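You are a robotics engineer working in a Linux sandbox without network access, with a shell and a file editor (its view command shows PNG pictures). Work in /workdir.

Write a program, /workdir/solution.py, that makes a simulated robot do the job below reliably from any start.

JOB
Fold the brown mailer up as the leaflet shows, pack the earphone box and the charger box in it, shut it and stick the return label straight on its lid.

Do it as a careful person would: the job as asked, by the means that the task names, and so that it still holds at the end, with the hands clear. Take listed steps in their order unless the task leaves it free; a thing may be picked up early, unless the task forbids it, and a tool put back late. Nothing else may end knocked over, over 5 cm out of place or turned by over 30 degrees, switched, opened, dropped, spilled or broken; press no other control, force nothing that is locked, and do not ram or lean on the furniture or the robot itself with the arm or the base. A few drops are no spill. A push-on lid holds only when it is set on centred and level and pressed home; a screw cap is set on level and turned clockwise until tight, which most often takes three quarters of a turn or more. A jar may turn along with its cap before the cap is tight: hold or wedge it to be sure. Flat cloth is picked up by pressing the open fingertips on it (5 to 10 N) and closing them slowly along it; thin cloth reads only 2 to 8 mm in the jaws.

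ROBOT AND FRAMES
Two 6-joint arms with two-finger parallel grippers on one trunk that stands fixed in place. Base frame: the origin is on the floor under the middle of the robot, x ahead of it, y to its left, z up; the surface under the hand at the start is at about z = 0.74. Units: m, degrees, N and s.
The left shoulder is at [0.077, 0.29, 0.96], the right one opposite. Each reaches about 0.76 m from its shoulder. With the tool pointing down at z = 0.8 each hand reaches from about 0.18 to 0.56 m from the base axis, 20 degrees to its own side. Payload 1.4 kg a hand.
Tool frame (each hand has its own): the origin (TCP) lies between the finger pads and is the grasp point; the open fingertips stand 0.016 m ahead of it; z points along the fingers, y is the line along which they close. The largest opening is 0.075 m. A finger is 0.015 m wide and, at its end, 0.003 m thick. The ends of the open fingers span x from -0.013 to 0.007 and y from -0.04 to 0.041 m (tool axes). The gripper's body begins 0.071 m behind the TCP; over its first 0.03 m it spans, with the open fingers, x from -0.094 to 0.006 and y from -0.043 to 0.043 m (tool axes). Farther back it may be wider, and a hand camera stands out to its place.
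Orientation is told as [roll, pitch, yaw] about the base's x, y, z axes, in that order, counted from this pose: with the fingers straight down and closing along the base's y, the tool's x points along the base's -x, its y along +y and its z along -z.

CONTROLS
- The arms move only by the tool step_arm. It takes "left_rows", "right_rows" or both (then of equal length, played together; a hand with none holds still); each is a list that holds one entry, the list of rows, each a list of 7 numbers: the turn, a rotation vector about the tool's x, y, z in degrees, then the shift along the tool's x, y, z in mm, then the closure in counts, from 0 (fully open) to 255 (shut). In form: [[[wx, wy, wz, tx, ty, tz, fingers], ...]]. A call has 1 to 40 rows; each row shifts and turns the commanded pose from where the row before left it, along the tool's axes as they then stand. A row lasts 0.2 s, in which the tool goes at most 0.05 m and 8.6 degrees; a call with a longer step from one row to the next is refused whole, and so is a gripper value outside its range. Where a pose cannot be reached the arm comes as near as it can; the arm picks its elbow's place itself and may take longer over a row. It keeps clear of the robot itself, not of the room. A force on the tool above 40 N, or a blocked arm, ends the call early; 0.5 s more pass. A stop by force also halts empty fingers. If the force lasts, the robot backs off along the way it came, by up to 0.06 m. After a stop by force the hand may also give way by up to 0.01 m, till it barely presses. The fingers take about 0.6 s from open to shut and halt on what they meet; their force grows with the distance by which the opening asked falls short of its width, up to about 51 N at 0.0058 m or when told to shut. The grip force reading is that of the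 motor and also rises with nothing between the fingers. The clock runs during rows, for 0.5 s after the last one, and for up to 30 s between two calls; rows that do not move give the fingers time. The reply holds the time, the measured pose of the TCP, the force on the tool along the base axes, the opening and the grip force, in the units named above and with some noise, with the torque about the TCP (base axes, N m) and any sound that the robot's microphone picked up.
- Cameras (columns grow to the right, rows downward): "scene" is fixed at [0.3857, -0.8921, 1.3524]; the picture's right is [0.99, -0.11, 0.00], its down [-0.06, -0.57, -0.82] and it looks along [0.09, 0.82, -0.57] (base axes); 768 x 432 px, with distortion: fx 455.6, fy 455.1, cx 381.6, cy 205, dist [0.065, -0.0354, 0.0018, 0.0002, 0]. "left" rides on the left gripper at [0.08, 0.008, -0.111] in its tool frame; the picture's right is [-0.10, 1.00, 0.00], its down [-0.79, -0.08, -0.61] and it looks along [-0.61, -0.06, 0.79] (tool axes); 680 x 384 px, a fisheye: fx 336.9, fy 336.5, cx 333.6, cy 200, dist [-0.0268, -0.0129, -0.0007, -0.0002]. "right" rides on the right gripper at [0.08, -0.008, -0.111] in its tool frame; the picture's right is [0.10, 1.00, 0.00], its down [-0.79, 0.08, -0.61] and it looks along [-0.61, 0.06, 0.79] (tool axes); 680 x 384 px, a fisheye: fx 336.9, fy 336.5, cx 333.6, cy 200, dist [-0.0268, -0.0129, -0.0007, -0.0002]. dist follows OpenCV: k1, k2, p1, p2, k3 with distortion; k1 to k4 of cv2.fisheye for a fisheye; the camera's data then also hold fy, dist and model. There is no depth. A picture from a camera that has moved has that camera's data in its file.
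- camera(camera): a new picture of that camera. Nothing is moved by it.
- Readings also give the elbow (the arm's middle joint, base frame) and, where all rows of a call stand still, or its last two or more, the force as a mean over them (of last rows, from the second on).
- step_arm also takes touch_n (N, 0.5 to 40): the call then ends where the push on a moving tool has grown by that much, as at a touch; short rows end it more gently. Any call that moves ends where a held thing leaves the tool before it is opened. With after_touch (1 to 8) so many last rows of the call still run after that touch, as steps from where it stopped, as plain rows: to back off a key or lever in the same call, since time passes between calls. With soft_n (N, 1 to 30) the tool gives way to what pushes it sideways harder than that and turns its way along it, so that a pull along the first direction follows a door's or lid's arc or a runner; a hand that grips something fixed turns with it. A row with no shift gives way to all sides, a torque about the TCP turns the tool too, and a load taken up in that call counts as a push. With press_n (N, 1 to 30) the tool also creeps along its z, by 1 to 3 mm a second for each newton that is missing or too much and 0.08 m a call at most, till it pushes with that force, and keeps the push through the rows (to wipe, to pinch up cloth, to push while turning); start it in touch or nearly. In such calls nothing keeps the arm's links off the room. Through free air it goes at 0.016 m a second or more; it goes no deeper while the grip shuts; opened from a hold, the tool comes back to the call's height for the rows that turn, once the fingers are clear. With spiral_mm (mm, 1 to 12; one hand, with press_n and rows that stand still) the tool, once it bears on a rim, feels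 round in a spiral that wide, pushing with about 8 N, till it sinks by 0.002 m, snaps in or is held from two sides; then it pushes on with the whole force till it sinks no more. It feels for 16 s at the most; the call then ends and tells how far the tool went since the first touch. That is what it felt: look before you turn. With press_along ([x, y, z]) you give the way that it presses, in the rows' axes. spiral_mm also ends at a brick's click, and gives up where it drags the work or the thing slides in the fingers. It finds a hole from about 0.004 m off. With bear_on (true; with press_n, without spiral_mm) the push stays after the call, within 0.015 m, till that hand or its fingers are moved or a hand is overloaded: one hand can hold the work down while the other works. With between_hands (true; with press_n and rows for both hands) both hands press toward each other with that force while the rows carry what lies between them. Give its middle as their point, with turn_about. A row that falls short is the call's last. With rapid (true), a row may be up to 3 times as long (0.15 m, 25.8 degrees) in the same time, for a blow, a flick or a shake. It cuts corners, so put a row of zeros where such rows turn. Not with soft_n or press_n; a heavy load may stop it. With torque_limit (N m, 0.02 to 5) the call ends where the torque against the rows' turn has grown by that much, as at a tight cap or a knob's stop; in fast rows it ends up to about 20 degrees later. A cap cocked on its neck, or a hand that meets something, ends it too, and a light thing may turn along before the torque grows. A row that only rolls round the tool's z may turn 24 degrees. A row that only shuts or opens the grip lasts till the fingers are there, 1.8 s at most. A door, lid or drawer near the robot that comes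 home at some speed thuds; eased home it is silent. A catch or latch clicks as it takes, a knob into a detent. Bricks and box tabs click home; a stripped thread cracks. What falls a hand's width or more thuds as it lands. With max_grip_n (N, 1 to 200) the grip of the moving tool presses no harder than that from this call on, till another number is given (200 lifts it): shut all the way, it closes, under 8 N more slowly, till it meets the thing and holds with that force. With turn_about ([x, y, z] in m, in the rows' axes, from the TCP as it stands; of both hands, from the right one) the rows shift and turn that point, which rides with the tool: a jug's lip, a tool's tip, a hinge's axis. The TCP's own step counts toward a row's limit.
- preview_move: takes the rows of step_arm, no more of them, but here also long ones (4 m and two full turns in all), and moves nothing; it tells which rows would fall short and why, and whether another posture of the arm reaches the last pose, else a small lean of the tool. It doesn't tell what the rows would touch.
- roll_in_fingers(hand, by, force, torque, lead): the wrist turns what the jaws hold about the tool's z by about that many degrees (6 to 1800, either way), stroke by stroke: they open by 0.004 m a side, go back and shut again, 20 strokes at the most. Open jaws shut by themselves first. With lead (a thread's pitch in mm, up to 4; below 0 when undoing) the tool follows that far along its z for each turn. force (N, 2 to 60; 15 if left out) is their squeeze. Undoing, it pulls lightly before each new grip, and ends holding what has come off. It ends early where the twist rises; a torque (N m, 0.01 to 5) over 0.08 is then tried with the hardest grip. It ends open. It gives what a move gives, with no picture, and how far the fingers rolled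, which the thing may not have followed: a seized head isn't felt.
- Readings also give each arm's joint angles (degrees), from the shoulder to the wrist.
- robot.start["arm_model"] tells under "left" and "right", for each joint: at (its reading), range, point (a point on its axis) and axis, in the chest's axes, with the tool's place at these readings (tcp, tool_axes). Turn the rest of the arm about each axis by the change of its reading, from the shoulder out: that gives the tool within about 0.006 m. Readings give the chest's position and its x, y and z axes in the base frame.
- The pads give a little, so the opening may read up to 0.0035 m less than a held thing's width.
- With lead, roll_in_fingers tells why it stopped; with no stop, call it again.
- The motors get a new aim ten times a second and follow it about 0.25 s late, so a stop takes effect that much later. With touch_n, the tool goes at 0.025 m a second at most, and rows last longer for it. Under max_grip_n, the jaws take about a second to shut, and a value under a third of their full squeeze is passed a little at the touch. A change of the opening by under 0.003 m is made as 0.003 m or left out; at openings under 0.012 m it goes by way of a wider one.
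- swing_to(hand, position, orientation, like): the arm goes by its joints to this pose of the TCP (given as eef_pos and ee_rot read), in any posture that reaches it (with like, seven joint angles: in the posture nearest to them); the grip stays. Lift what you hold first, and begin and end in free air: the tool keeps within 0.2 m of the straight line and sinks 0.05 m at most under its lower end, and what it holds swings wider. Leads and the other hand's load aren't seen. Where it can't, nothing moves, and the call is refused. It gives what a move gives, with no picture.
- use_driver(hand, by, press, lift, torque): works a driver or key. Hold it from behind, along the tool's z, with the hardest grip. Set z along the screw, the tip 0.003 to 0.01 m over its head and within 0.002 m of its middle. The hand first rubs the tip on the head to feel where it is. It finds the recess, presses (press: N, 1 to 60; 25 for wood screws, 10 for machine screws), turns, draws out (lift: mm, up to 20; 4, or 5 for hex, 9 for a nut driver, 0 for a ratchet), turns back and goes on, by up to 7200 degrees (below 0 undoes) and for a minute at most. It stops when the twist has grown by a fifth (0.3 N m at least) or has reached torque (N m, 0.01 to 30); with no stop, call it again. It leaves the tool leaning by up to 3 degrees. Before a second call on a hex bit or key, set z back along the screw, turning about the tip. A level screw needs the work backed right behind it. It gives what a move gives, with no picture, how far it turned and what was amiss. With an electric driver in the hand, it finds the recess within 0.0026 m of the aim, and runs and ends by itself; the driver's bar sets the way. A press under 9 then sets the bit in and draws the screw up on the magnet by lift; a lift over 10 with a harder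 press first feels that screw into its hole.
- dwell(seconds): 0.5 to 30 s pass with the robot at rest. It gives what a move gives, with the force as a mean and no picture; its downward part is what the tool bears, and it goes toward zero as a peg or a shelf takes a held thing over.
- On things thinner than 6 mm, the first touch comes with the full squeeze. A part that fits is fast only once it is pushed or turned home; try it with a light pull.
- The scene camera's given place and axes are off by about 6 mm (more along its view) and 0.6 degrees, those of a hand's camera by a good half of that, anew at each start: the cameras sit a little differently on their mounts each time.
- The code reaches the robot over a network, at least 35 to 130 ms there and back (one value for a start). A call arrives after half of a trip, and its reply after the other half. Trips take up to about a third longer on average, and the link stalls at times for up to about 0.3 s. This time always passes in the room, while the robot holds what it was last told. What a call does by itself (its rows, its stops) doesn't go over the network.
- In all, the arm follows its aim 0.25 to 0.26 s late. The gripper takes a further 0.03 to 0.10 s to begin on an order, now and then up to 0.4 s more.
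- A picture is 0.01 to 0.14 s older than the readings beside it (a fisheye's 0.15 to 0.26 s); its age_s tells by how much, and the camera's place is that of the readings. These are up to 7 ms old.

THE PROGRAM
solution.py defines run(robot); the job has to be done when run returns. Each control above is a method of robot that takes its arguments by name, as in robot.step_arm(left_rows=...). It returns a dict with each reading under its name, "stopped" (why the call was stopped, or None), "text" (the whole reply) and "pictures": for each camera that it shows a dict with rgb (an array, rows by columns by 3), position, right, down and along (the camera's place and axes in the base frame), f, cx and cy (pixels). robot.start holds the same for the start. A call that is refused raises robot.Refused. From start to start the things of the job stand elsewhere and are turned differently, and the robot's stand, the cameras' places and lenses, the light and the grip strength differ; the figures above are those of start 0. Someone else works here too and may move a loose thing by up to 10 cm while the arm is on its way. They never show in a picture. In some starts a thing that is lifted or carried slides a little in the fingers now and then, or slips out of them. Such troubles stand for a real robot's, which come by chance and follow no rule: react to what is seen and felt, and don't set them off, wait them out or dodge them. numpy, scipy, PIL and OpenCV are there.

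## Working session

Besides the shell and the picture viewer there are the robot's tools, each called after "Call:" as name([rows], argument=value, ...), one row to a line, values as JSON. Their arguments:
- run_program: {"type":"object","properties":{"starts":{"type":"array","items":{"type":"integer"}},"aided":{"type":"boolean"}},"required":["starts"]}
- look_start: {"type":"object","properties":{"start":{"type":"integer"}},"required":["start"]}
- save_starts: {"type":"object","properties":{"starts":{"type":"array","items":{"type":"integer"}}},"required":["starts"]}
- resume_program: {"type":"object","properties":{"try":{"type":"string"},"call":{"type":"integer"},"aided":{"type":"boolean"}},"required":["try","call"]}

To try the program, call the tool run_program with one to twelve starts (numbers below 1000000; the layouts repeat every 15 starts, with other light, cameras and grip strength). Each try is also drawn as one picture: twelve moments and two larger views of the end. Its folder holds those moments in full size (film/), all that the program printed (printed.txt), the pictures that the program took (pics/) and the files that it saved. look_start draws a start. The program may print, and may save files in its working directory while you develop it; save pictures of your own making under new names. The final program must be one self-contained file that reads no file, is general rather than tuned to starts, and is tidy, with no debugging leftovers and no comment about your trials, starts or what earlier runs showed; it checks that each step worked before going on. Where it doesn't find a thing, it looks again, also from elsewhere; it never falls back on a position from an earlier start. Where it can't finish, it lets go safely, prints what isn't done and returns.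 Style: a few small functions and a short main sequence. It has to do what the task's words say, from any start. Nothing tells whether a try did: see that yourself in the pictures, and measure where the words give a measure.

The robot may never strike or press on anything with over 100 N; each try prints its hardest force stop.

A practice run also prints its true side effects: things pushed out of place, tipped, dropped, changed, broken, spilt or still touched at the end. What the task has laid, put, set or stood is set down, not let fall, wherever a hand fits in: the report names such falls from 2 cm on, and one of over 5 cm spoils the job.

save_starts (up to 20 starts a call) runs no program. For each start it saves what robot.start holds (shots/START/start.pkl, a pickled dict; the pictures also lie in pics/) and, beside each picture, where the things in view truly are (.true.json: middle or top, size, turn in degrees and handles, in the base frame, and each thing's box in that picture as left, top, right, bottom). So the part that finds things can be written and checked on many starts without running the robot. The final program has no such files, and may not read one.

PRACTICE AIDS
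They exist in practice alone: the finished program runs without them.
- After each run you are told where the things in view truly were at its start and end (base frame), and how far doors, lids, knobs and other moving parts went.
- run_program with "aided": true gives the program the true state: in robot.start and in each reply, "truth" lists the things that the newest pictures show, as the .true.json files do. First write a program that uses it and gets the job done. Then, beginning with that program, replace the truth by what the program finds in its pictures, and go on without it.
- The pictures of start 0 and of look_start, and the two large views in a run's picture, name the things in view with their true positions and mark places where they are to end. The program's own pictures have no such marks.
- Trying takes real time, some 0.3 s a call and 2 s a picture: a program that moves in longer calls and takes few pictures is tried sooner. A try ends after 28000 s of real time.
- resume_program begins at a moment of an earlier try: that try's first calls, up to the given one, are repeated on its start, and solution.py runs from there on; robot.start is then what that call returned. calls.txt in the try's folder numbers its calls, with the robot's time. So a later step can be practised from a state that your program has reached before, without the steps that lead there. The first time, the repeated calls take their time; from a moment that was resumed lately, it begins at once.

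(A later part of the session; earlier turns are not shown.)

```bash
cd /workdir; cat plan.py
```

```text
from job import *

# ---------------------------------------------------------------- getting to know the table
SIGHTS = [(70, -20, 170, 0, 20, 10), (150, 0, 110, 0, 0, 35), (130, 130, 120, 0, 25, 30), (110, 60, 110, 90, 0, 0), (10, -10, 110, -20, 25, 0),
          (90, 40, 170, 90, 60, 0), (130, 20, 110, 0, 10, -20), (50, -30, 110, 90, 20, 25), (120, 0, 130, 45, 10, 0),
          (90, -30, 110, -35, 30, 25), (130, 0, 120, 70, 40, 0), (40, 0, 120, 20, 35, 20), (180, -20, 110, -10, 5, 0)]
OVERVIEWS = [('right', 250, 400, 210, 0, 15), ('right', 330, 380, 220, 90, 10), ('left', 300, 380, 230, 90, 10), ('left', 120, 400, 200, 0, 15),
             ('left', 0, 460, 190, -25, 30), ('left', 200, 480, 190, 0, 25), ('left', 120, 290, 230, 0, 0), ('left', 220, 300, 180, 60, 0)]
EDGES = {'near': (180, (.08, .33), [0]), 'left': (90, (.2, .55), [0]), 'right': (-90, (.22, .55), [0]), 'leaflet': (0, (.1, .45), range(-21, 22, 3))}
SURE = {'earphone box': .6, 'charger box': .55, 'label': .38}


def fit_arms(job, sightings):
    """Fits the arms' joint offsets, their cameras' mounts and the blank's place to the sightings."""
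    mounts = [pose(p=hand.shift) @ hand.given_mount for hand in job.hands]

    def miss(x):
        box, out = nudge(job.box, (x[24], x[25], 0, 0, 0, x[26])), []
        for hand, q, seen in sightings:
            i = job.hands.index(hand)
            E = inv(box @ seen) @ hand.fk(q + x[12 * i:12 * i + 6]) @ nudge(mounts[i], x[12 * i + 6:12 * i + 12])
            out += [*(apply(E, (0, 0, .15)) - (0, 0, .15)) / MM, *np.degrees(turn_of(E)) * 3]
        return np.r_[out, x / np.r_[([.04] * 6 + [.0005] * 3 + [.005] * 3) * 2, .01, .01, .02]]

    fit = least_squares(miss, np.r_[job.left.offset, FREE, job.right.offset, np.zeros(9)], loss='soft_l1', f_scale=2, x_scale=.01, ftol=1e-3)
    for i, hand in enumerate(job.hands):
        hand.offset, hand.mount = fit.x[12 * i:12 * i + 6], nudge(mounts[i], fit.x[12 * i + 6:12 * i + 12])
    job.place(nudge(job.box, (fit.x[24], fit.x[25], 0, 0, 0, fit.x[26])))
    return np.abs(fit.fun[:-27].reshape(-1, 6)).max(1)


def calibrate(job):
    """Finds the flat blank, and learns from many views of it where the hands and their cameras truly are."""
    found = [find_mailer(job.picture('scene'), {})]
    job.move({hand: [hand.home()] for hand in job.hands}, **FAST)
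    for name in ('scene', 'right', 'left'):
        if max(score for score, _ in found) < .7:
            found.append(find_mailer(job.picture(name), {}))
    score, box = max(found, key=lambda f: f[0])
    require(score > .3, 'the blank is not to be seen')
    job.place(box)
    sightings, (x, y, _) = [], apply(box, (0, .05, 0))
    for hand, span in ((job.right, (-.24, -.1)), (job.left, (-.1, -.04))):
        pictures, middle = [], on_table(np.clip(x - .05, .37, .41), np.clip(y, *span), -90)
        for waypoint in [w for w in (hand.at(*sight, box=middle) for sight in SIGHTS) if hand.room(w[0]) > 0][:9]:
            job.go(hand, waypoint, **FAST)
            picture, first = job.view(hand), not any(h is hand for h, *_ in sightings)
            blank = find_mailer(picture, {}, job.box)[1] if first else job.box
            seen, _, _, count, share = track(picture, inv(blank) @ picture['pose'], {}, {}, (20, 4), (1, 1), (40, 30, 30, 20, 12, 8, 5, 4, 4))
            pictures.append(picture)
            if count > 80 and share > .5:
                sightings.append((hand, hand.q + hand.bias(hand.q) - hand.offset, seen))
                if first:
                    fit_arms(job, sightings)
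        hand.shift = mount_shift(pictures, hand)
        job.go(hand, hand.home(), **FAST)
        job.note('sights', hand.side, len(pictures), sum(h is hand for h, *_ in sightings), hand.shift / MM)  #dev
        require(sum(h is hand for h, *_ in sightings) >= 4, 'the blank was seen too seldom')
    misses = fit_arms(job, sightings)
    job.note('calibrated', misses, job.box[:2, 3] / MM, heading(job.box), job.where(), *(np.degrees(h.offset) for h in job.hands))  #dev
    require(np.sort(misses)[-2] < 7, 'the views of the blank disagree')


def survey(job):
    """Finds the small boxes, the label, the leaflet's foot and the table's edges."""
    pictures, best, site = [], {}, job.site
    for side, *view in OVERVIEWS:
        hand = getattr(job, side)
        job.move({h: [hand.at(*view, box=on_table(0, 0, -90)) if h is hand else h.home()] for h in job.hands}, **FAST)
        pictures.append(job.view(hand))
        if side == 'left':
            for name in SURE:
                best[name] = max(best.get(name, (0, None)), find(pictures[-1], name), key=lambda f: f[0])
        if len(pictures) >= 4 and all(best[name][0] > SURE[name] + .1 for name in SURE):
            break
    job.go(hand, hand.home(), **FAST)
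    for name, (score, place) in best.items():
        require(score > SURE[name], f'the {name} is not to be seen')
        site.things[name] = place
    pictures.append(job.picture('scene'))
    for name, (outward, span, turns) in EDGES.items():
        edge = find_edge(pictures[:-1], outward, span, turns)
        edge = find_edge(pictures, outward, span, turns) if edge is None else edge
        site.edges[name] = on_table(.47, -.1, outward) @ pose(p=(np.mean(span), 0, 0)) if edge is None else edge
        job.note(name, '%.2f' % find_edge.top, site.edges[name][:2, 3] / MM, heading(site.edges[name]))  #dev
    job.note('things', [(n, '%.2f' % s, p[:2, 3] / MM, round(heading(p))) for n, (s, p) in best.items()])  #dev


# ---------------------------------------------------------------- choosing where to work

def lack(margins, wanted):
    """The cost of keeping less than the wanted margin, by the smallest along the last axis."""
    return np.maximum(wanted - margins.min(-1), 0) ** 2


def spread(poses, points):
    """The points, carried by each of the poses."""
    return points @ poses[..., :3, :3].swapaxes(-1, -2) + poses[..., None, :3, 3]


def swept(work):
    """The points, in the mailer's frame, through which the hands pass low down in this work."""
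    points = []
    for hand, waypoints in work:
        poses = [inv(hand.box) @ M for M, _ in waypoints]
        points += [apply(blend(A, B, t), hand_points()) for A, B in zip(poses, poses[1:] + poses[-1:]) for t in (0, .5)]
    points = np.concatenate(points)
    return points[np.unique(np.floor(points / .02), axis=0, return_index=True)[1]]


def best_pose(job, work, outline, bearing, liked, boxes=()):
    """The pose of the mailer that suits this work best; and by how much (mm) its present pose falls short of that."""
    def local(hand, M, push):
        M, B = liked @ inv(hand.box) @ M, (liked @ inv(hand.box))[:3, :3]
        if push.any():
            q = hand.ik(M, hand.q0)[0]
            M = hand.fk(q + hand.deflection(q, np.r_[B @ push[:3], B @ push[3:]], (0, 0, .016)))
        return inv(liked) @ M

    tools = [(hand, np.array([local(hand, *waypoint) for waypoint in waypoints])) for hand, waypoints in work]
    points = swept(work)
    points = points[(points[:, 2] < .15) & (np.hypot(*points[:, :2].T) > .06)]

    def cost(poses):
        room = np.concatenate([hand.room(poses[:, None] @ M) for hand, M in tools], 1)
        clear, support = job.site.clearance(spread(poses, points), boxes), job.site.support(spread(poses, bearing))
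        free = job.site.clearance(spread(poses, outline), boxes)
        best_pose.parts = room, clear.min(1), support.min(1), free.min(1)  #dev
        return lack(room, 14) + lack(clear, 16) + 6 * lack(free, 8) + 2 * lack(support, 14)

    options = []
    for yaw in range(-135, -59, 5):
        poses = np.array([on_table(x, y, yaw) for x in np.arange(.32, .47, .01) for y in np.arange(-.32, .03, .02)])
        costs = cost(poses) + (((poses - liked)[:, :2, 3] / .02) ** 2).sum(1) + ((yaw - heading(liked)) / 5) ** 2
        options.append((costs.min(), poses[costs.argmin()]))
    best = min(options, key=lambda option: option[0])[1]
    present, least = np.sqrt(cost(np.array([job.box, best])))
    job.note('best pose', best[:2, 3] / MM, round(heading(best)), 'cost %.0f now %.0f' % (least, present), 'room %.0f @%d clear %.0f support %.0f free %.0f' % (best_pose.parts[0][1].min(), best_pose.parts[0][1].argmin(), *(p[1] for p in best_pose.parts[1:])))  #dev
    return best, present - least


def slide_path(job, target):
    """Poses that take the flat blank to the target, clear of the feeder and the leaflet and without tipping off the table."""
    middle = np.array([0, .05, 0])
    start, end, turning = apply(job.box, middle), apply(target, middle), wrap(heading(target) - heading(job.box))
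    options = []
    for turning in {turning, turning - 360 * np.sign(turning) * (abs(turning) > 150)}:
        for bulge in [(x, y, 0) for x in np.arange(-.12, .13, .02) for y in np.arange(-.16, .09, .02)]:
            t = np.linspace(0, 1, 25)
            places = start + np.outer(t, end - start) + np.outer(np.sin(np.pi * t), bulge)
            path = np.array([pose(rz(heading(job.box) + turning * k), p) @ pose(p=-middle) for k, p in zip(t, places)])
            points = spread(path, RIM[::6])
            cost = lack(job.site.clearance(points), 22) + lack(points[..., 0] / MM, 130) + lack(job.site.support(places[:, None]), 80)
            cost += lack(job.site.clearance(points, BOXES), 22) / 10
            options.append((cost.mean() + np.linalg.norm(bulge) / MM / 4 + abs(turning) / 10, path))
    return min(options, key=lambda option: option[0])[1]


def slide_spots(job, poses, spots):
    """The two spots at which the hands can best press on the mailer while it goes through these poses."""
    clouds, costs = {}, {}
    for hand in job.hands:
        places = spread(poses, spots).swapaxes(0, 1)
        tools = np.array([[hand.over(p, 3)[0] for p in path] for path in places])
        clouds[hand] = spread(tools, hand_points(0))
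        costs[hand] = lack(hand.room(tools), 14) + lack(job.site.support(places), 25) + lack(job.site.clearance(clouds[hand]).min(-1), 15)

    def cost(pair):
        a, b = clouds[job.left][pair[0]], clouds[job.right][pair[1]]
        gaps = np.linalg.norm(a[:, :, None] - b[:, None], axis=-1).ravel() / MM
        apart = (a[:, 0, 1] - b[:, 0, 1]) / MM
        return costs[job.left][pair[0]] + costs[job.right][pair[1]] + lack(gaps, 75) + lack(apart, 260) / 100

    pair = min(np.ndindex(len(spots), len(spots)), key=cost)
    job.note('spots', spots[list(pair), :2].ravel() / MM, 'cost %.0f' % cost(pair) ** .5)  #dev
    return dict(zip(job.hands, spots[list(pair)]))


def slide(job, path, spots, force=7):
    """Presses a fingertip of each hand on the card and slides the mailer along the path, stroke by stroke."""
    def distance(A, B):
        return np.linalg.norm(apply(A, spots) - apply(B, spots), axis=1).max() / MM

    for hand in job.hands:
        hand.grip = SHUT
    for _ in range(12):
        if distance(job.box, path[-1]) < 12:
            return
        ahead = path[np.argmin([distance(job.box, P) for P in path]):]
        goal = [P for i, P in enumerate(ahead) if i == 0 or distance(job.box, P) < 170 and abs(wrap(heading(P) - heading(job.box))) < 38][-1]
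        chosen = slide_spots(job, np.array([blend(job.box, goal, t) for t in (0, .5, 1)]), spots)
        job.move({h: [h.lifted(110), h.over(apply(job.box, chosen[h]), 110)] for h in job.hands}, max_grip_n=200, **FAST)
        job.move({h: [h.over(apply(job.box, chosen[h]), z, (0, 0, -f)) for z, f in ((25, 0), (14, 0), (8, 0), (3, 1), (3, 4), (3, force))]
                  for h in job.hands}, speed=35, spin=7)
        for _ in range(3):
            start = job.box
            held = {h: apply(inv(start) @ h.goal, (.0065, 0, .016)) for h in job.hands}
            tracks = {h: [apply(blend(start, goal, t), held[h]) for t in np.linspace(0, 1, 7)] for h in job.hands}
            job.move({h: [h.over(b, 3, .55 * force * unit(b - a + 1e-9) - (0, 0, force)) for a, b in zip(tracks[h], tracks[h][1:])]
                      + [h.over(tracks[h][-1], 3, (0, 0, -force))] for h in job.hands}, speed=15)
            job.place(blend(start, goal, .85))
            job.note('stroke to', goal[:2, 3] / MM, round(heading(goal)))  #dev
            seen = job.look(job.right, **WIDE) or job.look(job.left, **WIDE)
            if not seen or distance(goal, path[-1]) > 1 or not 7 < distance(job.box, goal) < 40:
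                break
        job.move({h: [h.shifted(0, 0, 0), h.shifted(0, 0, 110)] for h in job.hands})
        require(seen or job.look(job.right, **WIDE), 'the mailer was lost from sight')
    raise Failed('the mailer does not slide')


# ---------------------------------------------------------------- the small boxes
PACKING = (0, 25)
GRASPS = [(yaw, pitch) for yaw in (0, 180) for pitch in (-15, 0, 12, 25, 38)]
HARD = 220


def on_box(hand, place, grasp, z, down=0, x=0, y=0):
    """The waypoint of a grip on a small box's long sides; the grasp is the tool's yaw and pitch."""
    yaw, pitch = grasp
    back = 14 * np.cos(np.radians(yaw))
    return hand.at(x, y - back, z + .22 * max(0, -pitch), yaw, pitch, push=(0, 0, -down), box=place)


def others(job, name):
    return [other for other in BOXES if other != name and other not in job.done]


def grasp_cost(job, name, places, grasp, mailer=None):
    """How badly this grasp of the left hand suits a small box at each of these places, beside the mailer when that stands."""
    mailer = job.box if job.angles else mailer
    tools = places[:, None] @ np.array([on_box(job.left, np.eye(4), grasp, z)[0] for z in (3, 60, 110)])
    points = spread(tools, hand_points(BOXES[name][0] + 16)).reshape(len(places), -1, 3)
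    clear = job.site.clearance(points, others(job, name))
    if mailer is not None:
        clear = np.min([clear, *(outside(mailer, points, *block) for block in (((-97, -60, -99), (97, 60, 72)), ((-140, 52, 70), (140, 62, 240))))], 0)
    stopped = sum((np.abs(tools - M) < (.35, .35, .35, .07)).all((2, 3)).any(1) for M in job.stops)
    return 2 * lack(job.left.room(tools), 8) + 3 * lack(clear, 8) + 150 * stopped


def place_cost(job, name, places, avoid):
    """How badly each of these places suits a small box that is to keep clear of these points."""
    rim = spread(places, np.array([(x, y, 0) for x in (-.5, 0, .5) for y in (-.5, -.17, .17, .5)]) * BOXES[name] * MM)
    gaps = cKDTree(np.r_[avoid, apply(job.box, job.outline())][:, :2]).query(rim[..., :2])[0] / MM
    return lack(gaps, 30) + 10 * (lack(gaps, 15) + lack(job.site.clearance(rim + (0, 0, .015), others(job, name)), 12) + lack(job.site.support(rim), 10))


def find_again(job, hand, name):
    """Finds a small box or the label near where it was, from where the hand is; tells how far (mm) it has moved."""
    was = job.site.things[name]
    score, place = find(job.view(hand), name, (was[:2, 3] - .18, was[:2, 3] + .18))
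    job.note('find', name, '%.2f' % score, place[:2, 3] / MM, round(heading(place)), job.whereis(name))  #dev
    if score < SURE[name]:
        return None
    if abs(wrap(heading(place) - heading(was))) > 90:
        place = place @ pose(rz(180))
    job.site.things[name] = place
    return np.linalg.norm(apply(place, rectangle(.05, .08)) - apply(was, rectangle(.05, .08)), axis=1).max() / MM


def search(job, hand, name):
    """Looks for a small box or the label all over the table."""
    for _, *view in OVERVIEWS[2:]:
        job.go(hand, hand.lifted(200), hand.at(*view, box=on_table(0, 0, -90)), grip=OPEN, **FAST)
        score, place = find(job.view(hand), name)
        if score > SURE[name] + .08:
            job.site.things[name] = place
            return
    raise Failed(f'the {name} is not to be seen')


def take_box(job, hand, name, grasp):
    """Picks a small box up; False if it is not where it was thought to be or is not held."""
    things, width = job.site.things, BOXES[name][0]
    job.go(hand, hand.lifted(130), hand.over(things[name][:3, 3], 150), *[on_box(hand, things[name], grasp, z) for z in (130, 45)], grip=OPEN, **FAST)
    for _ in range(3):
        moved = find_again(job, hand, name)
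        if moved is None:
            search(job, hand, name)
        if moved is None or moved > 30:
            return False
        if moved < 5 and hand.tip()[2] < 36:
            break
        job.go(hand, on_box(hand, things[name], grasp, 30))
    job.go(hand, *[on_box(hand, things[name], grasp, z) for z in (28, 28, 8, 3, 3)], grip=counts(width + 16), speed=15)
    job.go(hand, *[hand.stay()] * 3, grip=SHUT, max_grip_n=25)
    job.tell(hand, 'gripped')  #dev
    if abs(hand.opening / MM - width) < 5:
        job.carried = name, things[name], grasp
        return True
    job.go(hand, hand.stay(), raised(hand.stay(), 100), grip=OPEN)
    return False


def set_down(job, hand, name, at, floor=0):
    """Lowers a small box by the waypoints at(z, down), lets it go and rises."""
    job.go(hand, *[at(floor + z, down) for z, down in ((22, 0), (9, 0), (3, 1), (3, 3))], speed=18)
    held, job.carried = abs(hand.opening / MM - BOXES[name][0]) < 6, None
    job.tell(hand, 'set down')  #dev
    job.go(hand, *[at(floor + 3, 0)] * 2, grip=counts(BOXES[name][0] + 7), max_grip_n=200)
    job.go(hand, at(floor + 28, 0), at(110, 0), speed=18)
    return held


def drag(job, name):
    """Drags a small box by a fingertip on its top to where it can be gripped."""
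    hand, here, top = job.left, job.site.things[name], BOXES[name][2]
    shifts = np.array([pose(p=(x, y, 0)) for x in np.arange(-.12, .13, .02) for y in np.arange(-.12, .13, .02)])
    places, halfway = shifts @ here, (shifts + np.eye(4)) / 2 @ here
    cost = np.min([grasp_cost(job, name, places, grasp) for grasp in GRASPS], 0) + np.linalg.norm(shifts[:, :2, 3], axis=1) / MM
    cost += place_cost(job, name, places, np.zeros((0, 3))) + place_cost(job, name, halfway, np.zeros((0, 3))) / 4
    shift = shifts[cost.argmin()]
    job.note('drag', name, shift[:2, 3] / MM, 'cost %.0f' % cost.min() ** .5)  #dev
    job.go(hand, hand.lifted(130), hand.over(here[:3, 3], 130), hand.over(here[:3, 3], 70), grip=SHUT, max_grip_n=200, **FAST)
    if (find_again(job, hand, name) or 0) < 30:
        start, end = job.site.things[name][:3, 3], (shift @ job.site.things[name])[:3, 3]
        job.go(hand, *[hand.over(start, top + z, (0, 0, -f)) for z, f in ((22, 0), (10, 0), (0, 1), (0, 5))], speed=18)
        job.go(hand, hand.over(end, top, 2.5 * unit(end - start + 1e-9) - (0, 0, 5)), hand.over(end, top, (0, 0, -5)), hand.over(end, top), speed=12)
        job.site.things[name] = shift @ job.site.things[name]
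    job.go(hand, hand.lifted(90), grip=OPEN)
    find_again(job, hand, name)


def park(job, name, avoid, mailer=None):
    """Sets a small box down clear of these points, where the left hand can take it up for packing."""
    hand, things = job.left, job.site.things
    for _ in range(5):
        taking = {grasp: grasp_cost(job, name, things[name][None], grasp)[0] for grasp in GRASPS}
        if min(taking.values()) > HARD:
            drag(job, name)
            continue
        places = np.array([on_table(x, y, yaw) for x in np.arange(.22, .62, .02) for y in np.arange(-.1, .36, .02) for yaw in range(-170, -9, 20)])
        cost = place_cost(job, name, places, avoid) + np.linalg.norm((places - things[name])[:, :3, 3], axis=1) / MM / 10
        places, cost = places[np.argsort(cost)[:400]], np.sort(cost)[:400]
        packing = np.min([grasp_cost(job, name, places @ pose(rz(yaw)), PACKING, mailer) for yaw in (0, 180)], 0)
        cost += packing if job.angles else np.minimum(packing, 400)
        places, cost = np.r_[places, places @ pose(rz(180))], np.r_[cost, cost]
        cost += 1e4 * (places[:, :2, 0] @ things[name][:2, 0] < -.3)
        totals = {grasp: cost + grasp_cost(job, name, places, grasp) + taking[grasp] + abs(grasp[1] - 12) / 5 for grasp in GRASPS if taking[grasp] <= HARD}
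        grasp = min(totals, key=lambda grasp: totals[grasp].min())
        target = places[totals[grasp].argmin()]
        job.note('park', name, grasp, target[:2, 3] / MM, round(heading(target)), 'cost %.0f' % totals[grasp].min() ** .5)  #dev
        if take_box(job, hand, name, grasp):
            job.go(hand, *[on_box(hand, P, grasp, z) for P, z in ((things[name], 15), (things[name], 95), (target, 95))], speed=30)
            things[name] = target
            if set_down(job, hand, name, lambda z, down: on_box(hand, target, grasp, z, down)):
                return
            search(job, hand, name)
    raise Failed(f'the {name} could not be moved')
```

```bash
cd /workdir; cat model.py see.py; cat sm.sh mocks.sh
```

```text
from core import *

# ---------------------------------------------------------------- the mailer
# Its frame: X to the right, Y from the front wall to the lid, Z up from the table; lengths in mm.


def both_halves(half):
    return half + [(-x, y) for x, y in half[::-1] if x]


def make_panels():
    """Each panel of the flat blank: its parent, the way it extends, its crease's place, its outline."""
    panels = {
        'base': (None, (0, 0), 0, both_halves([(93.3, -56.5), (93.3, 56.5)])),
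        'front': ('base', (0, -1), 56.5, both_halves([(0, -112.5), (7, -115.5), (10, -123), (90, -123), (90, -56.5)])),
        'back': ('base', (0, 1), 56.5, both_halves([(90, 56.5), (90, 123.5)])),
        'lid': ('back', (0, 1), 123.5, both_halves([(82.5, 123.5), (82.5, 233.5)])),
        'flap': ('lid', (0, 1), 233.5, both_halves([(77, 233.5), (77, 275), (74, 285), (67, 292), (57, 294.5)]))}
    ear = [(90, 59.5), (138, 59.5), (141, 62.5), (141, 105.5), (116, 120), (90, 120.5)]
    inner = [(167.1, 53.5), (230.5, 50.7), (230.5, 40), (233.5, 39), (233.5, 21), (230.5, 20)]
    for side, sign in (('right', 1), ('left', -1)):
        for name, parent, crease, outline in (
                ('front ear', 'front', 90, [(x, -y) for x, y in ear]),
                ('back ear', 'back', 90, ear),
                ('outer', 'base', 93.3, [(93.3, -58), (160.3, -57.7), (160.3, 57.7), (93.3, 58)]),
                ('top', side + ' outer', 160.3, [(160.3, -53.5), (167.1, -53.5), (167.1, 53.5), (160.3, 53.5)]),
                ('inner', side + ' top', 167.1, inner + [(x, -y) for x, y in inner[::-1]]),
                ('wing', 'lid', 82.3, [(82.3, 127), (102, 133.3), (122, 150), (139, 173), (139, 206), (82.3, 226)])):
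            panels[side + ' ' + name] = (parent, (sign, 0), crease, [(sign * x, y) for x, y in outline])
    return panels


def make_rim():
    """Points along all outlines: the panel's number, the point, and the outline's direction there."""
    owner, points, along = [], [], []
    for number, (*_, outline) in enumerate(PANELS.values()):
        for a, b in zip(np.array(outline), np.roll(outline, -1, 0)):
            count = int(np.ceil(np.linalg.norm(b - a) / 5))
            for t in (np.arange(count) + .5) / count:
                owner.append(number)
                points.append([*(a + (b - a) * t) * MM, 0])
                along.append([*unit(b - a), 0])
    return np.array(owner), np.array(points), np.array(along)


PANELS = make_panels()
OWNER, RIM, ALONG = make_rim()


def fold(angles):
    """Where each panel goes when the creases stand at these angles."""
    places = {}
    for name, (parent, way, crease, _) in PANELS.items():
        R = turn(np.radians(angles.get(name, 0)) * np.array([way[1], -way[0], 0]))
        point = np.array([way[0] * crease * MM, way[1] * crease * MM, CARD / 2])
        places[name] = places.get(parent, np.eye(4)) @ pose(R, point - R @ point)
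    return places


def carry(angles, owner, points):
    M = np.array(list(fold(angles).values()))[owner]
    return np.einsum('nij,nj->ni', M[:, :3, :3], points) + M[:, :3, 3]


def silhouette(picture, camera, angles):
    """The rim points that bound the mailer in the picture: owners, flat points, pixels and outward normals."""
    owner, points = np.r_[OWNER, OWNER], np.r_[RIM, RIM + (0, 0, CARD)]
    pixels = project(picture, camera, carry(angles, owner, points))
    ahead = project(picture, camera, carry(angles, owner, points + np.r_[ALONG, ALONG] * MM))
    normals = unit(ahead - pixels + 1e-9)[:, ::-1] * (1, -1)
    zoom = 2
    mask = np.zeros(np.array(picture['rgb'].shape[:2]) * zoom, np.uint8)
    for number in range(len(PANELS)):
        low, high = np.rint(pixels[owner == number] * zoom * 8).clip(-1e5, 1e5).astype(np.int32).reshape(2, -1, 2)
        for polygon in (low, high, (low + high) // 2):
            cv2.fillPoly(mask, [polygon], 1, shift=3)
        for a, b in zip(low, high):
            cv2.line(mask, a, b, 1, 1, shift=3)
    mask = cv2.morphologyEx(mask, cv2.MORPH_CLOSE, np.ones((9, 9))).astype(np.float32)
    across = sample(mask, (pixels[:, None] + normals[:, None] * np.array([-4, -1.2, 1.2, 4])[:, None]) * zoom)
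    normals *= np.where(across[:, :1] > across[:, 3:], 1, -1)
    keep = (np.minimum(across[:, :2].sum(1), across[:, 2:].sum(1)) < .3) & (np.abs(across[:, 0] - across[:, 3]) > .9)
    keep &= ((pixels - np.roll(pixels, len(RIM), 0)) * normals).sum(1) >= 0
    return owner[keep], points[keep], pixels[keep], normals[keep]


def brownness(rgb):
    return (rgb[..., 0] - rgb[..., 2]) / (rgb.sum(-1) + .15)


def card_edges(brown, bright, pixels, normals, reach):
    """How far along each normal the card ends, and whether such an end was found."""
    steps = np.arange(-reach - 3, reach + 3.01, .5)
    line = pixels[:, None] + normals[:, None] * steps[:, None]
    w, v = sample(brown, line), sample(bright, line)
    drop = np.nan_to_num(w[:, 4:-8] - w[:, 8:-4]) * (v[:, 12:] > .5 * v[:, :-12]) * (w[:, :-12] > .08) * (w[:, 12:] < .075)
    i, k = np.arange(len(pixels)), drop.argmax(1).clip(1, drop.shape[1] - 2)
    a, b, c = drop[i, k - 1], drop[i, k], drop[i, k + 1]
    return steps[6:-6][k] + .25 * (a - c) / np.minimum(a - 2 * b + c, -1e-6), (b > .04) & (b >= np.maximum(a, c))


def track(picture, camera, angles, loose, sway, slide, reaches):
    """Fits the card's edges in the picture, given the camera's pose in the mailer's frame.

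    The camera may be off by sway (mm, degrees), the mailer may have slid on the table by slide (mm, degrees)
    and the loose creases may be off by so many degrees. Gives the camera's pose, the mailer's slide,
    the creases' angles, and the number of edge points that fit."""
    rgb = cv2.GaussianBlur(picture['rgb'], (0, 0), .7)
    brown, bright = brownness(rgb), rgb.mean(2)
    spread = np.r_[[sway[0] * MM] * 3, [np.radians(sway[1])] * 3, [slide[0] * MM] * 2, np.radians([slide[1], *loose.values()])]
    x, count, share = np.zeros(len(spread)), 0, 0

    def state(x):
        slid = pose(turn((0, 0, x[8])), (x[6], x[7], 0))
        turned = {name: angles.get(name, 0) + np.degrees(a) for name, a in zip(loose, x[9:])}
        return inv(slid) @ nudge(camera, x[:6]), slid, {**angles, **turned}

    for reach in reaches:
        owner, points, pixels, normals = silhouette(picture, *state(x)[::2])
        if len(owner) < 20:
            break
        shift, found = card_edges(brown, bright, pixels, normals, reach)
        target = pixels + normals * shift[:, None]

        def miss(x):
            C, _, A = state(x)
            return ((project(picture, C, carry(A, owner, points)) - target) * normals).sum(1)

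        J = (np.array([miss(x + 1e-5 * e) for e in np.eye(len(x))]) - miss(x)).T / 1e-5
        prior = np.diag((max(1.5, reach / 2) / spread) ** 2)
        for _ in range(4):
            r = miss(x)
            weight = found / (1 + (r / max(.7, reach / 5)) ** 2)
            x = x - np.linalg.solve(J.T @ (J * weight[:, None]) + prior, J.T @ (weight * r) + prior @ x)
        count = int((found & (np.abs(miss(x)) < 1)).sum())
        share = count / max(1, np.isfinite(sample(brown, pixels[:, None])).sum())
        track.info = owner, pixels, normals, found, miss(x)
    track.share = share
    return (*state(x), count, share)
from model import *

# ---------------------------------------------------------------- finding things
BOXES = {'earphone box': (50, 88, 18), 'charger box': (46, 80, 20)}
LABEL = (60, 85, 75)
WORKPLACE = (.1, -.65), (.95, .5)


def from_above(picture, height, corners, cell):
    """The picture laid out on a level this many mm over the table: the cells' places and colours."""
    xs, ys = (np.arange(a, b, cell * MM) for a, b in zip(*corners))
    grid = np.stack(np.meshgrid(xs, ys, [TABLE + height * MM], indexing='ij'), -1)[:, :, 0]
    pixels = project(picture, picture['pose'], grid.reshape(-1, 3)).reshape(len(xs), len(ys), 2)
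    return grid, sample(picture['rgb'], pixels)


def table_colour(picture):
    """The colour in which this camera shows the bare table, the bluest of the large light surfaces."""
    rgb = cv2.GaussianBlur(picture['rgb'].astype(np.float32), (0, 0), 2)
    seen = from_above({**picture, 'rgb': rgb, 'pose': camera_pose(picture)}, 0, ((.34, -.38), (.64, .15)), 5)[1].reshape(-1, 3)
    seen = seen[np.isfinite(seen[:, 0])]
    seen = seen if len(seen) > 500 else rgb[::8, ::8].reshape(-1, 3)
    seen = seen[seen.sum(1) > .55 * np.percentile(seen.sum(1), 90)]
    seen = seen[np.abs(brownness(seen) - np.percentile(brownness(seen), 12)) < .03]
    return (np.median(seen / seen.sum(1, keepdims=True), 0) * np.percentile(seen.sum(1), 70)).astype(np.float32)


def likeness(name, rgb, cell):
    """How much each cell looks like the thing, from -1 to 1; 0 where nothing can be told."""
    def shaped(image, how, size):
        return cv2.morphologyEx(np.nan_to_num(image, nan=-1), how, np.ones((size // cell | 1,) * 2))

    r, g, b = np.moveaxis(rgb / (rgb.sum(-1, keepdims=True) + .1), -1, 0)
    bright = rgb.mean(-1)
    if name == 'mailer':
        like = np.minimum(r - b - .08, .3 - r + b) * 30 * (bright > .3)
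    elif name == 'label':
        like = shaped(np.minimum((bright - .65) * 4, (.12 - np.abs(r - b)) * 20), cv2.MORPH_CLOSE, 4)
        like *= shaped(bright, cv2.MORPH_OPEN, 22) < .6
    else:
        like = np.minimum(g - r - .07, .12 - np.abs(g - b)) * 25 if name == 'earphone box' else np.minimum(r - b - .26, r - g - .16) * 25
        like = shaped(like, cv2.MORPH_CLOSE, 14)
    return np.where(np.isfinite(bright), like.clip(-1, 1), 0).astype(np.float32)


def match(grid, image, outlines, yaws, ring):
    """The score and the pose at which the outlines (mm, by yaw) hold the most of the image, and a ring round them the least."""
    cell, best = (grid[1, 0, 0] - grid[0, 0, 0]) / MM, (-1, None)
    for yaw in yaws:
        polygons = outlines(yaw)
        half = int((max(np.abs(p).max() for p in polygons) + ring) / cell) + 1
        inside = np.zeros((2 * half + 1,) * 2, np.uint8)
        for p in polygons:
            cv2.fillPoly(inside, [np.rint((p[:, ::-1] / cell + half) * 16).astype(np.int32)], 1, shift=4)
        around = (cv2.distanceTransform(1 - inside, cv2.DIST_L2, 3) * cell <= ring) - inside
        stencil = np.float32(inside - 1. * around)
        fit = cv2.filter2D(image, -1, stencil / np.abs(stencil).sum(), borderType=cv2.BORDER_CONSTANT)
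        if fit.max() > best[0]:
            best = fit.max(), pose(rz(yaw), (*grid.reshape(-1, 3)[fit.argmax(), :2], TABLE))
    return best


def rectangle(width, length, z=0):
    return np.array([(x * width / 2, y * length / 2, z) for x, y in ((1, 1), (1, -1), (-1, -1), (-1, 1))])


def cast(picture, place, points, height):
    """Where the camera sees points (mm, from this place on the table) on a level of this height."""
    eye = (picture['pose'] - place)[:3, 3] / MM
    return (eye + (points - eye) * (eye[2] - height) / np.maximum(eye[2] - points[:, 2:], .3 * eye[2]))[:, :2]


def find_mailer(picture, angles, near=None):
    """The score and the pose of the mailer: anywhere, or turned about like this pose."""
    grid, rgb = from_above(picture, 0, ((0, -.75), (.95, .45)), 6)
    panels = [apply(M, np.pad(PANELS[name][3], ((0, 0), (0, 1))) * MM) / MM for name, M in fold(angles).items()]
    yaws = range(0, 360, 4) if near is None else heading(near) + np.arange(-24, 25, 3)
    for _ in range(1 + bool(angles)):
        place = pose(p=(.4, -.15, TABLE)) if near is None else near
        score, near = match(grid, likeness('mailer', rgb, 6), lambda yaw: [cast(picture, place, p @ rz(yaw).T, 0) for p in panels], yaws, 25)
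    return score, near


def find(picture, name, corners=WORKPLACE):
    """The score and the pose of a small box or of the label; its Y runs along the thing, away from the robot."""
    width, length, height = BOXES.get(name, LABEL)
    grid, rgb = from_above(picture, height, corners, 3)
    _, found = match(grid, likeness(name, rgb, 3), lambda yaw: [(rectangle(width, length) @ rz(yaw).T)[:, :2]], range(-180, 0, 9), 15)
    body = np.r_[rectangle(width, length, height), rectangle(width, length, 0 if name in BOXES else height)]

    def silhouette(yaw):
        return [cv2.convexHull(np.float32(cast(picture, found, body @ rz(yaw).T, height)))[:, 0]]

    grid, rgb = from_above(picture, height, (found[:2, 3] - .09, found[:2, 3] + .09), 1)
    return match(grid, likeness(name, rgb, 1), silhouette, heading(found) + np.arange(-10, 11), 12)


def find_edge(pictures, outward, span, turns):
    """The frame, with X outward, of the nearest long straight line where the bare table ends; None if there is none."""
    found = []
    for yaw in outward + np.array(turns):
        F = pose(rz(yaw), (.47, -.1, 0))
        votes = 0
        for picture in pictures:
            grid, rgb = from_above({**picture, 'pose': inv(F) @ picture['pose']}, 0, ((span[0] - .02, -.25), (span[1], .25)), 3)
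            rgb = cv2.blur(rgb, (3, 1))
            inner, outer = rgb[:-4], rgb[4:]
            bare = (np.abs(brownness(inner)) < .025) & (inner.mean(-1) > .55)
            darker = outer.mean(-1) < .75 * inner.mean(-1) if outward else False
            other = (brownness(outer) - brownness(inner) > .028) & (brownness(outer) < (.4 if outward == 90 else .09)) if outward in (0, 90) else False
            votes = votes + (bare & (darker | other))
        share = np.convolve(np.minimum(votes, 1).mean(1), np.ones(3) / 3, 'same')
        found += [(s, d, F @ pose(p=(d, 0, TABLE))) for s, d in zip(share, grid[2:-2, 0, 0])]
    top = max(s for s, *_ in found)
    first = min(d for s, d, _ in found if s >= .6 * top)
    find_edge.top = top  #dev
    return max((f for f in found if f[1] < first + .03), key=lambda f: f[0])[2] if top > .2 else None


def outside(place, points, low, high):
    """How far (mm) the points are outside a block that spans from low to high in this frame."""
    local = apply(inv(place), points) / MM
    beyond = np.maximum(low - local, local - high)
    return np.linalg.norm(np.maximum(beyond, 0), axis=-1) + np.minimum(beyond.max(-1), 0)


class Site:
    """The table's edges and the things that stand on it."""

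    def __init__(self):
        self.things, self.edges = {}, {}

    def support(self, points):
        """How far (mm) the points are from dropping off the table."""
        return np.min([-apply(inv(F), points)[..., 0] for name, F in self.edges.items() if name != 'leaflet'], 0) / MM

    def clearance(self, points, boxes=(), feeder=True, leaflet=True):
        """How far (mm) the points keep from the leaflet, the label feeder and these small boxes."""
        ahead, _, up = np.moveaxis(apply(inv(self.edges['leaflet']), points) / MM, -1, 0)
        gaps = [.45 * up - ahead] * leaflet
        if feeder:
            gaps += [outside(self.things['label'], points, *block) for block in (((-60, -19, -200), (60, 99, 75)), ((-38, -51, 12), (38, 0, 86)))]
        for name in boxes:
            width, length, height = BOXES[name]
            gaps.append(outside(self.things[name], points, (-width / 2, -length / 2, -200), (width / 2, length / 2, height)))
        return np.min(gaps, 0)
# summary of a run's logs
for d in runs/$1_*; do echo "$d: $(grep -c . $d/log.txt) lines, last done: $(grep DONE $d/log.txt | tail -1 | cut -c9-70)"; grep "FAILED\|Traceback\|Error" $d/log.txt | cut -c1-170; done
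sed 's#/tmp/mock#/tmp/mock2#g' mock.py > mock2.py
timeout 570 python3 mock.py $1 > /tmp/m1.txt 2>&1 &
timeout 570 python3 mock2.py $2 > /tmp/m2.txt 2>&1; wait; cp /tmp/mock2/log[0-9]*.txt /tmp/mock/; rm /tmp/mock2/log*; cat /tmp/m1.txt /tmp/m2.txt | cut -c1-330
```

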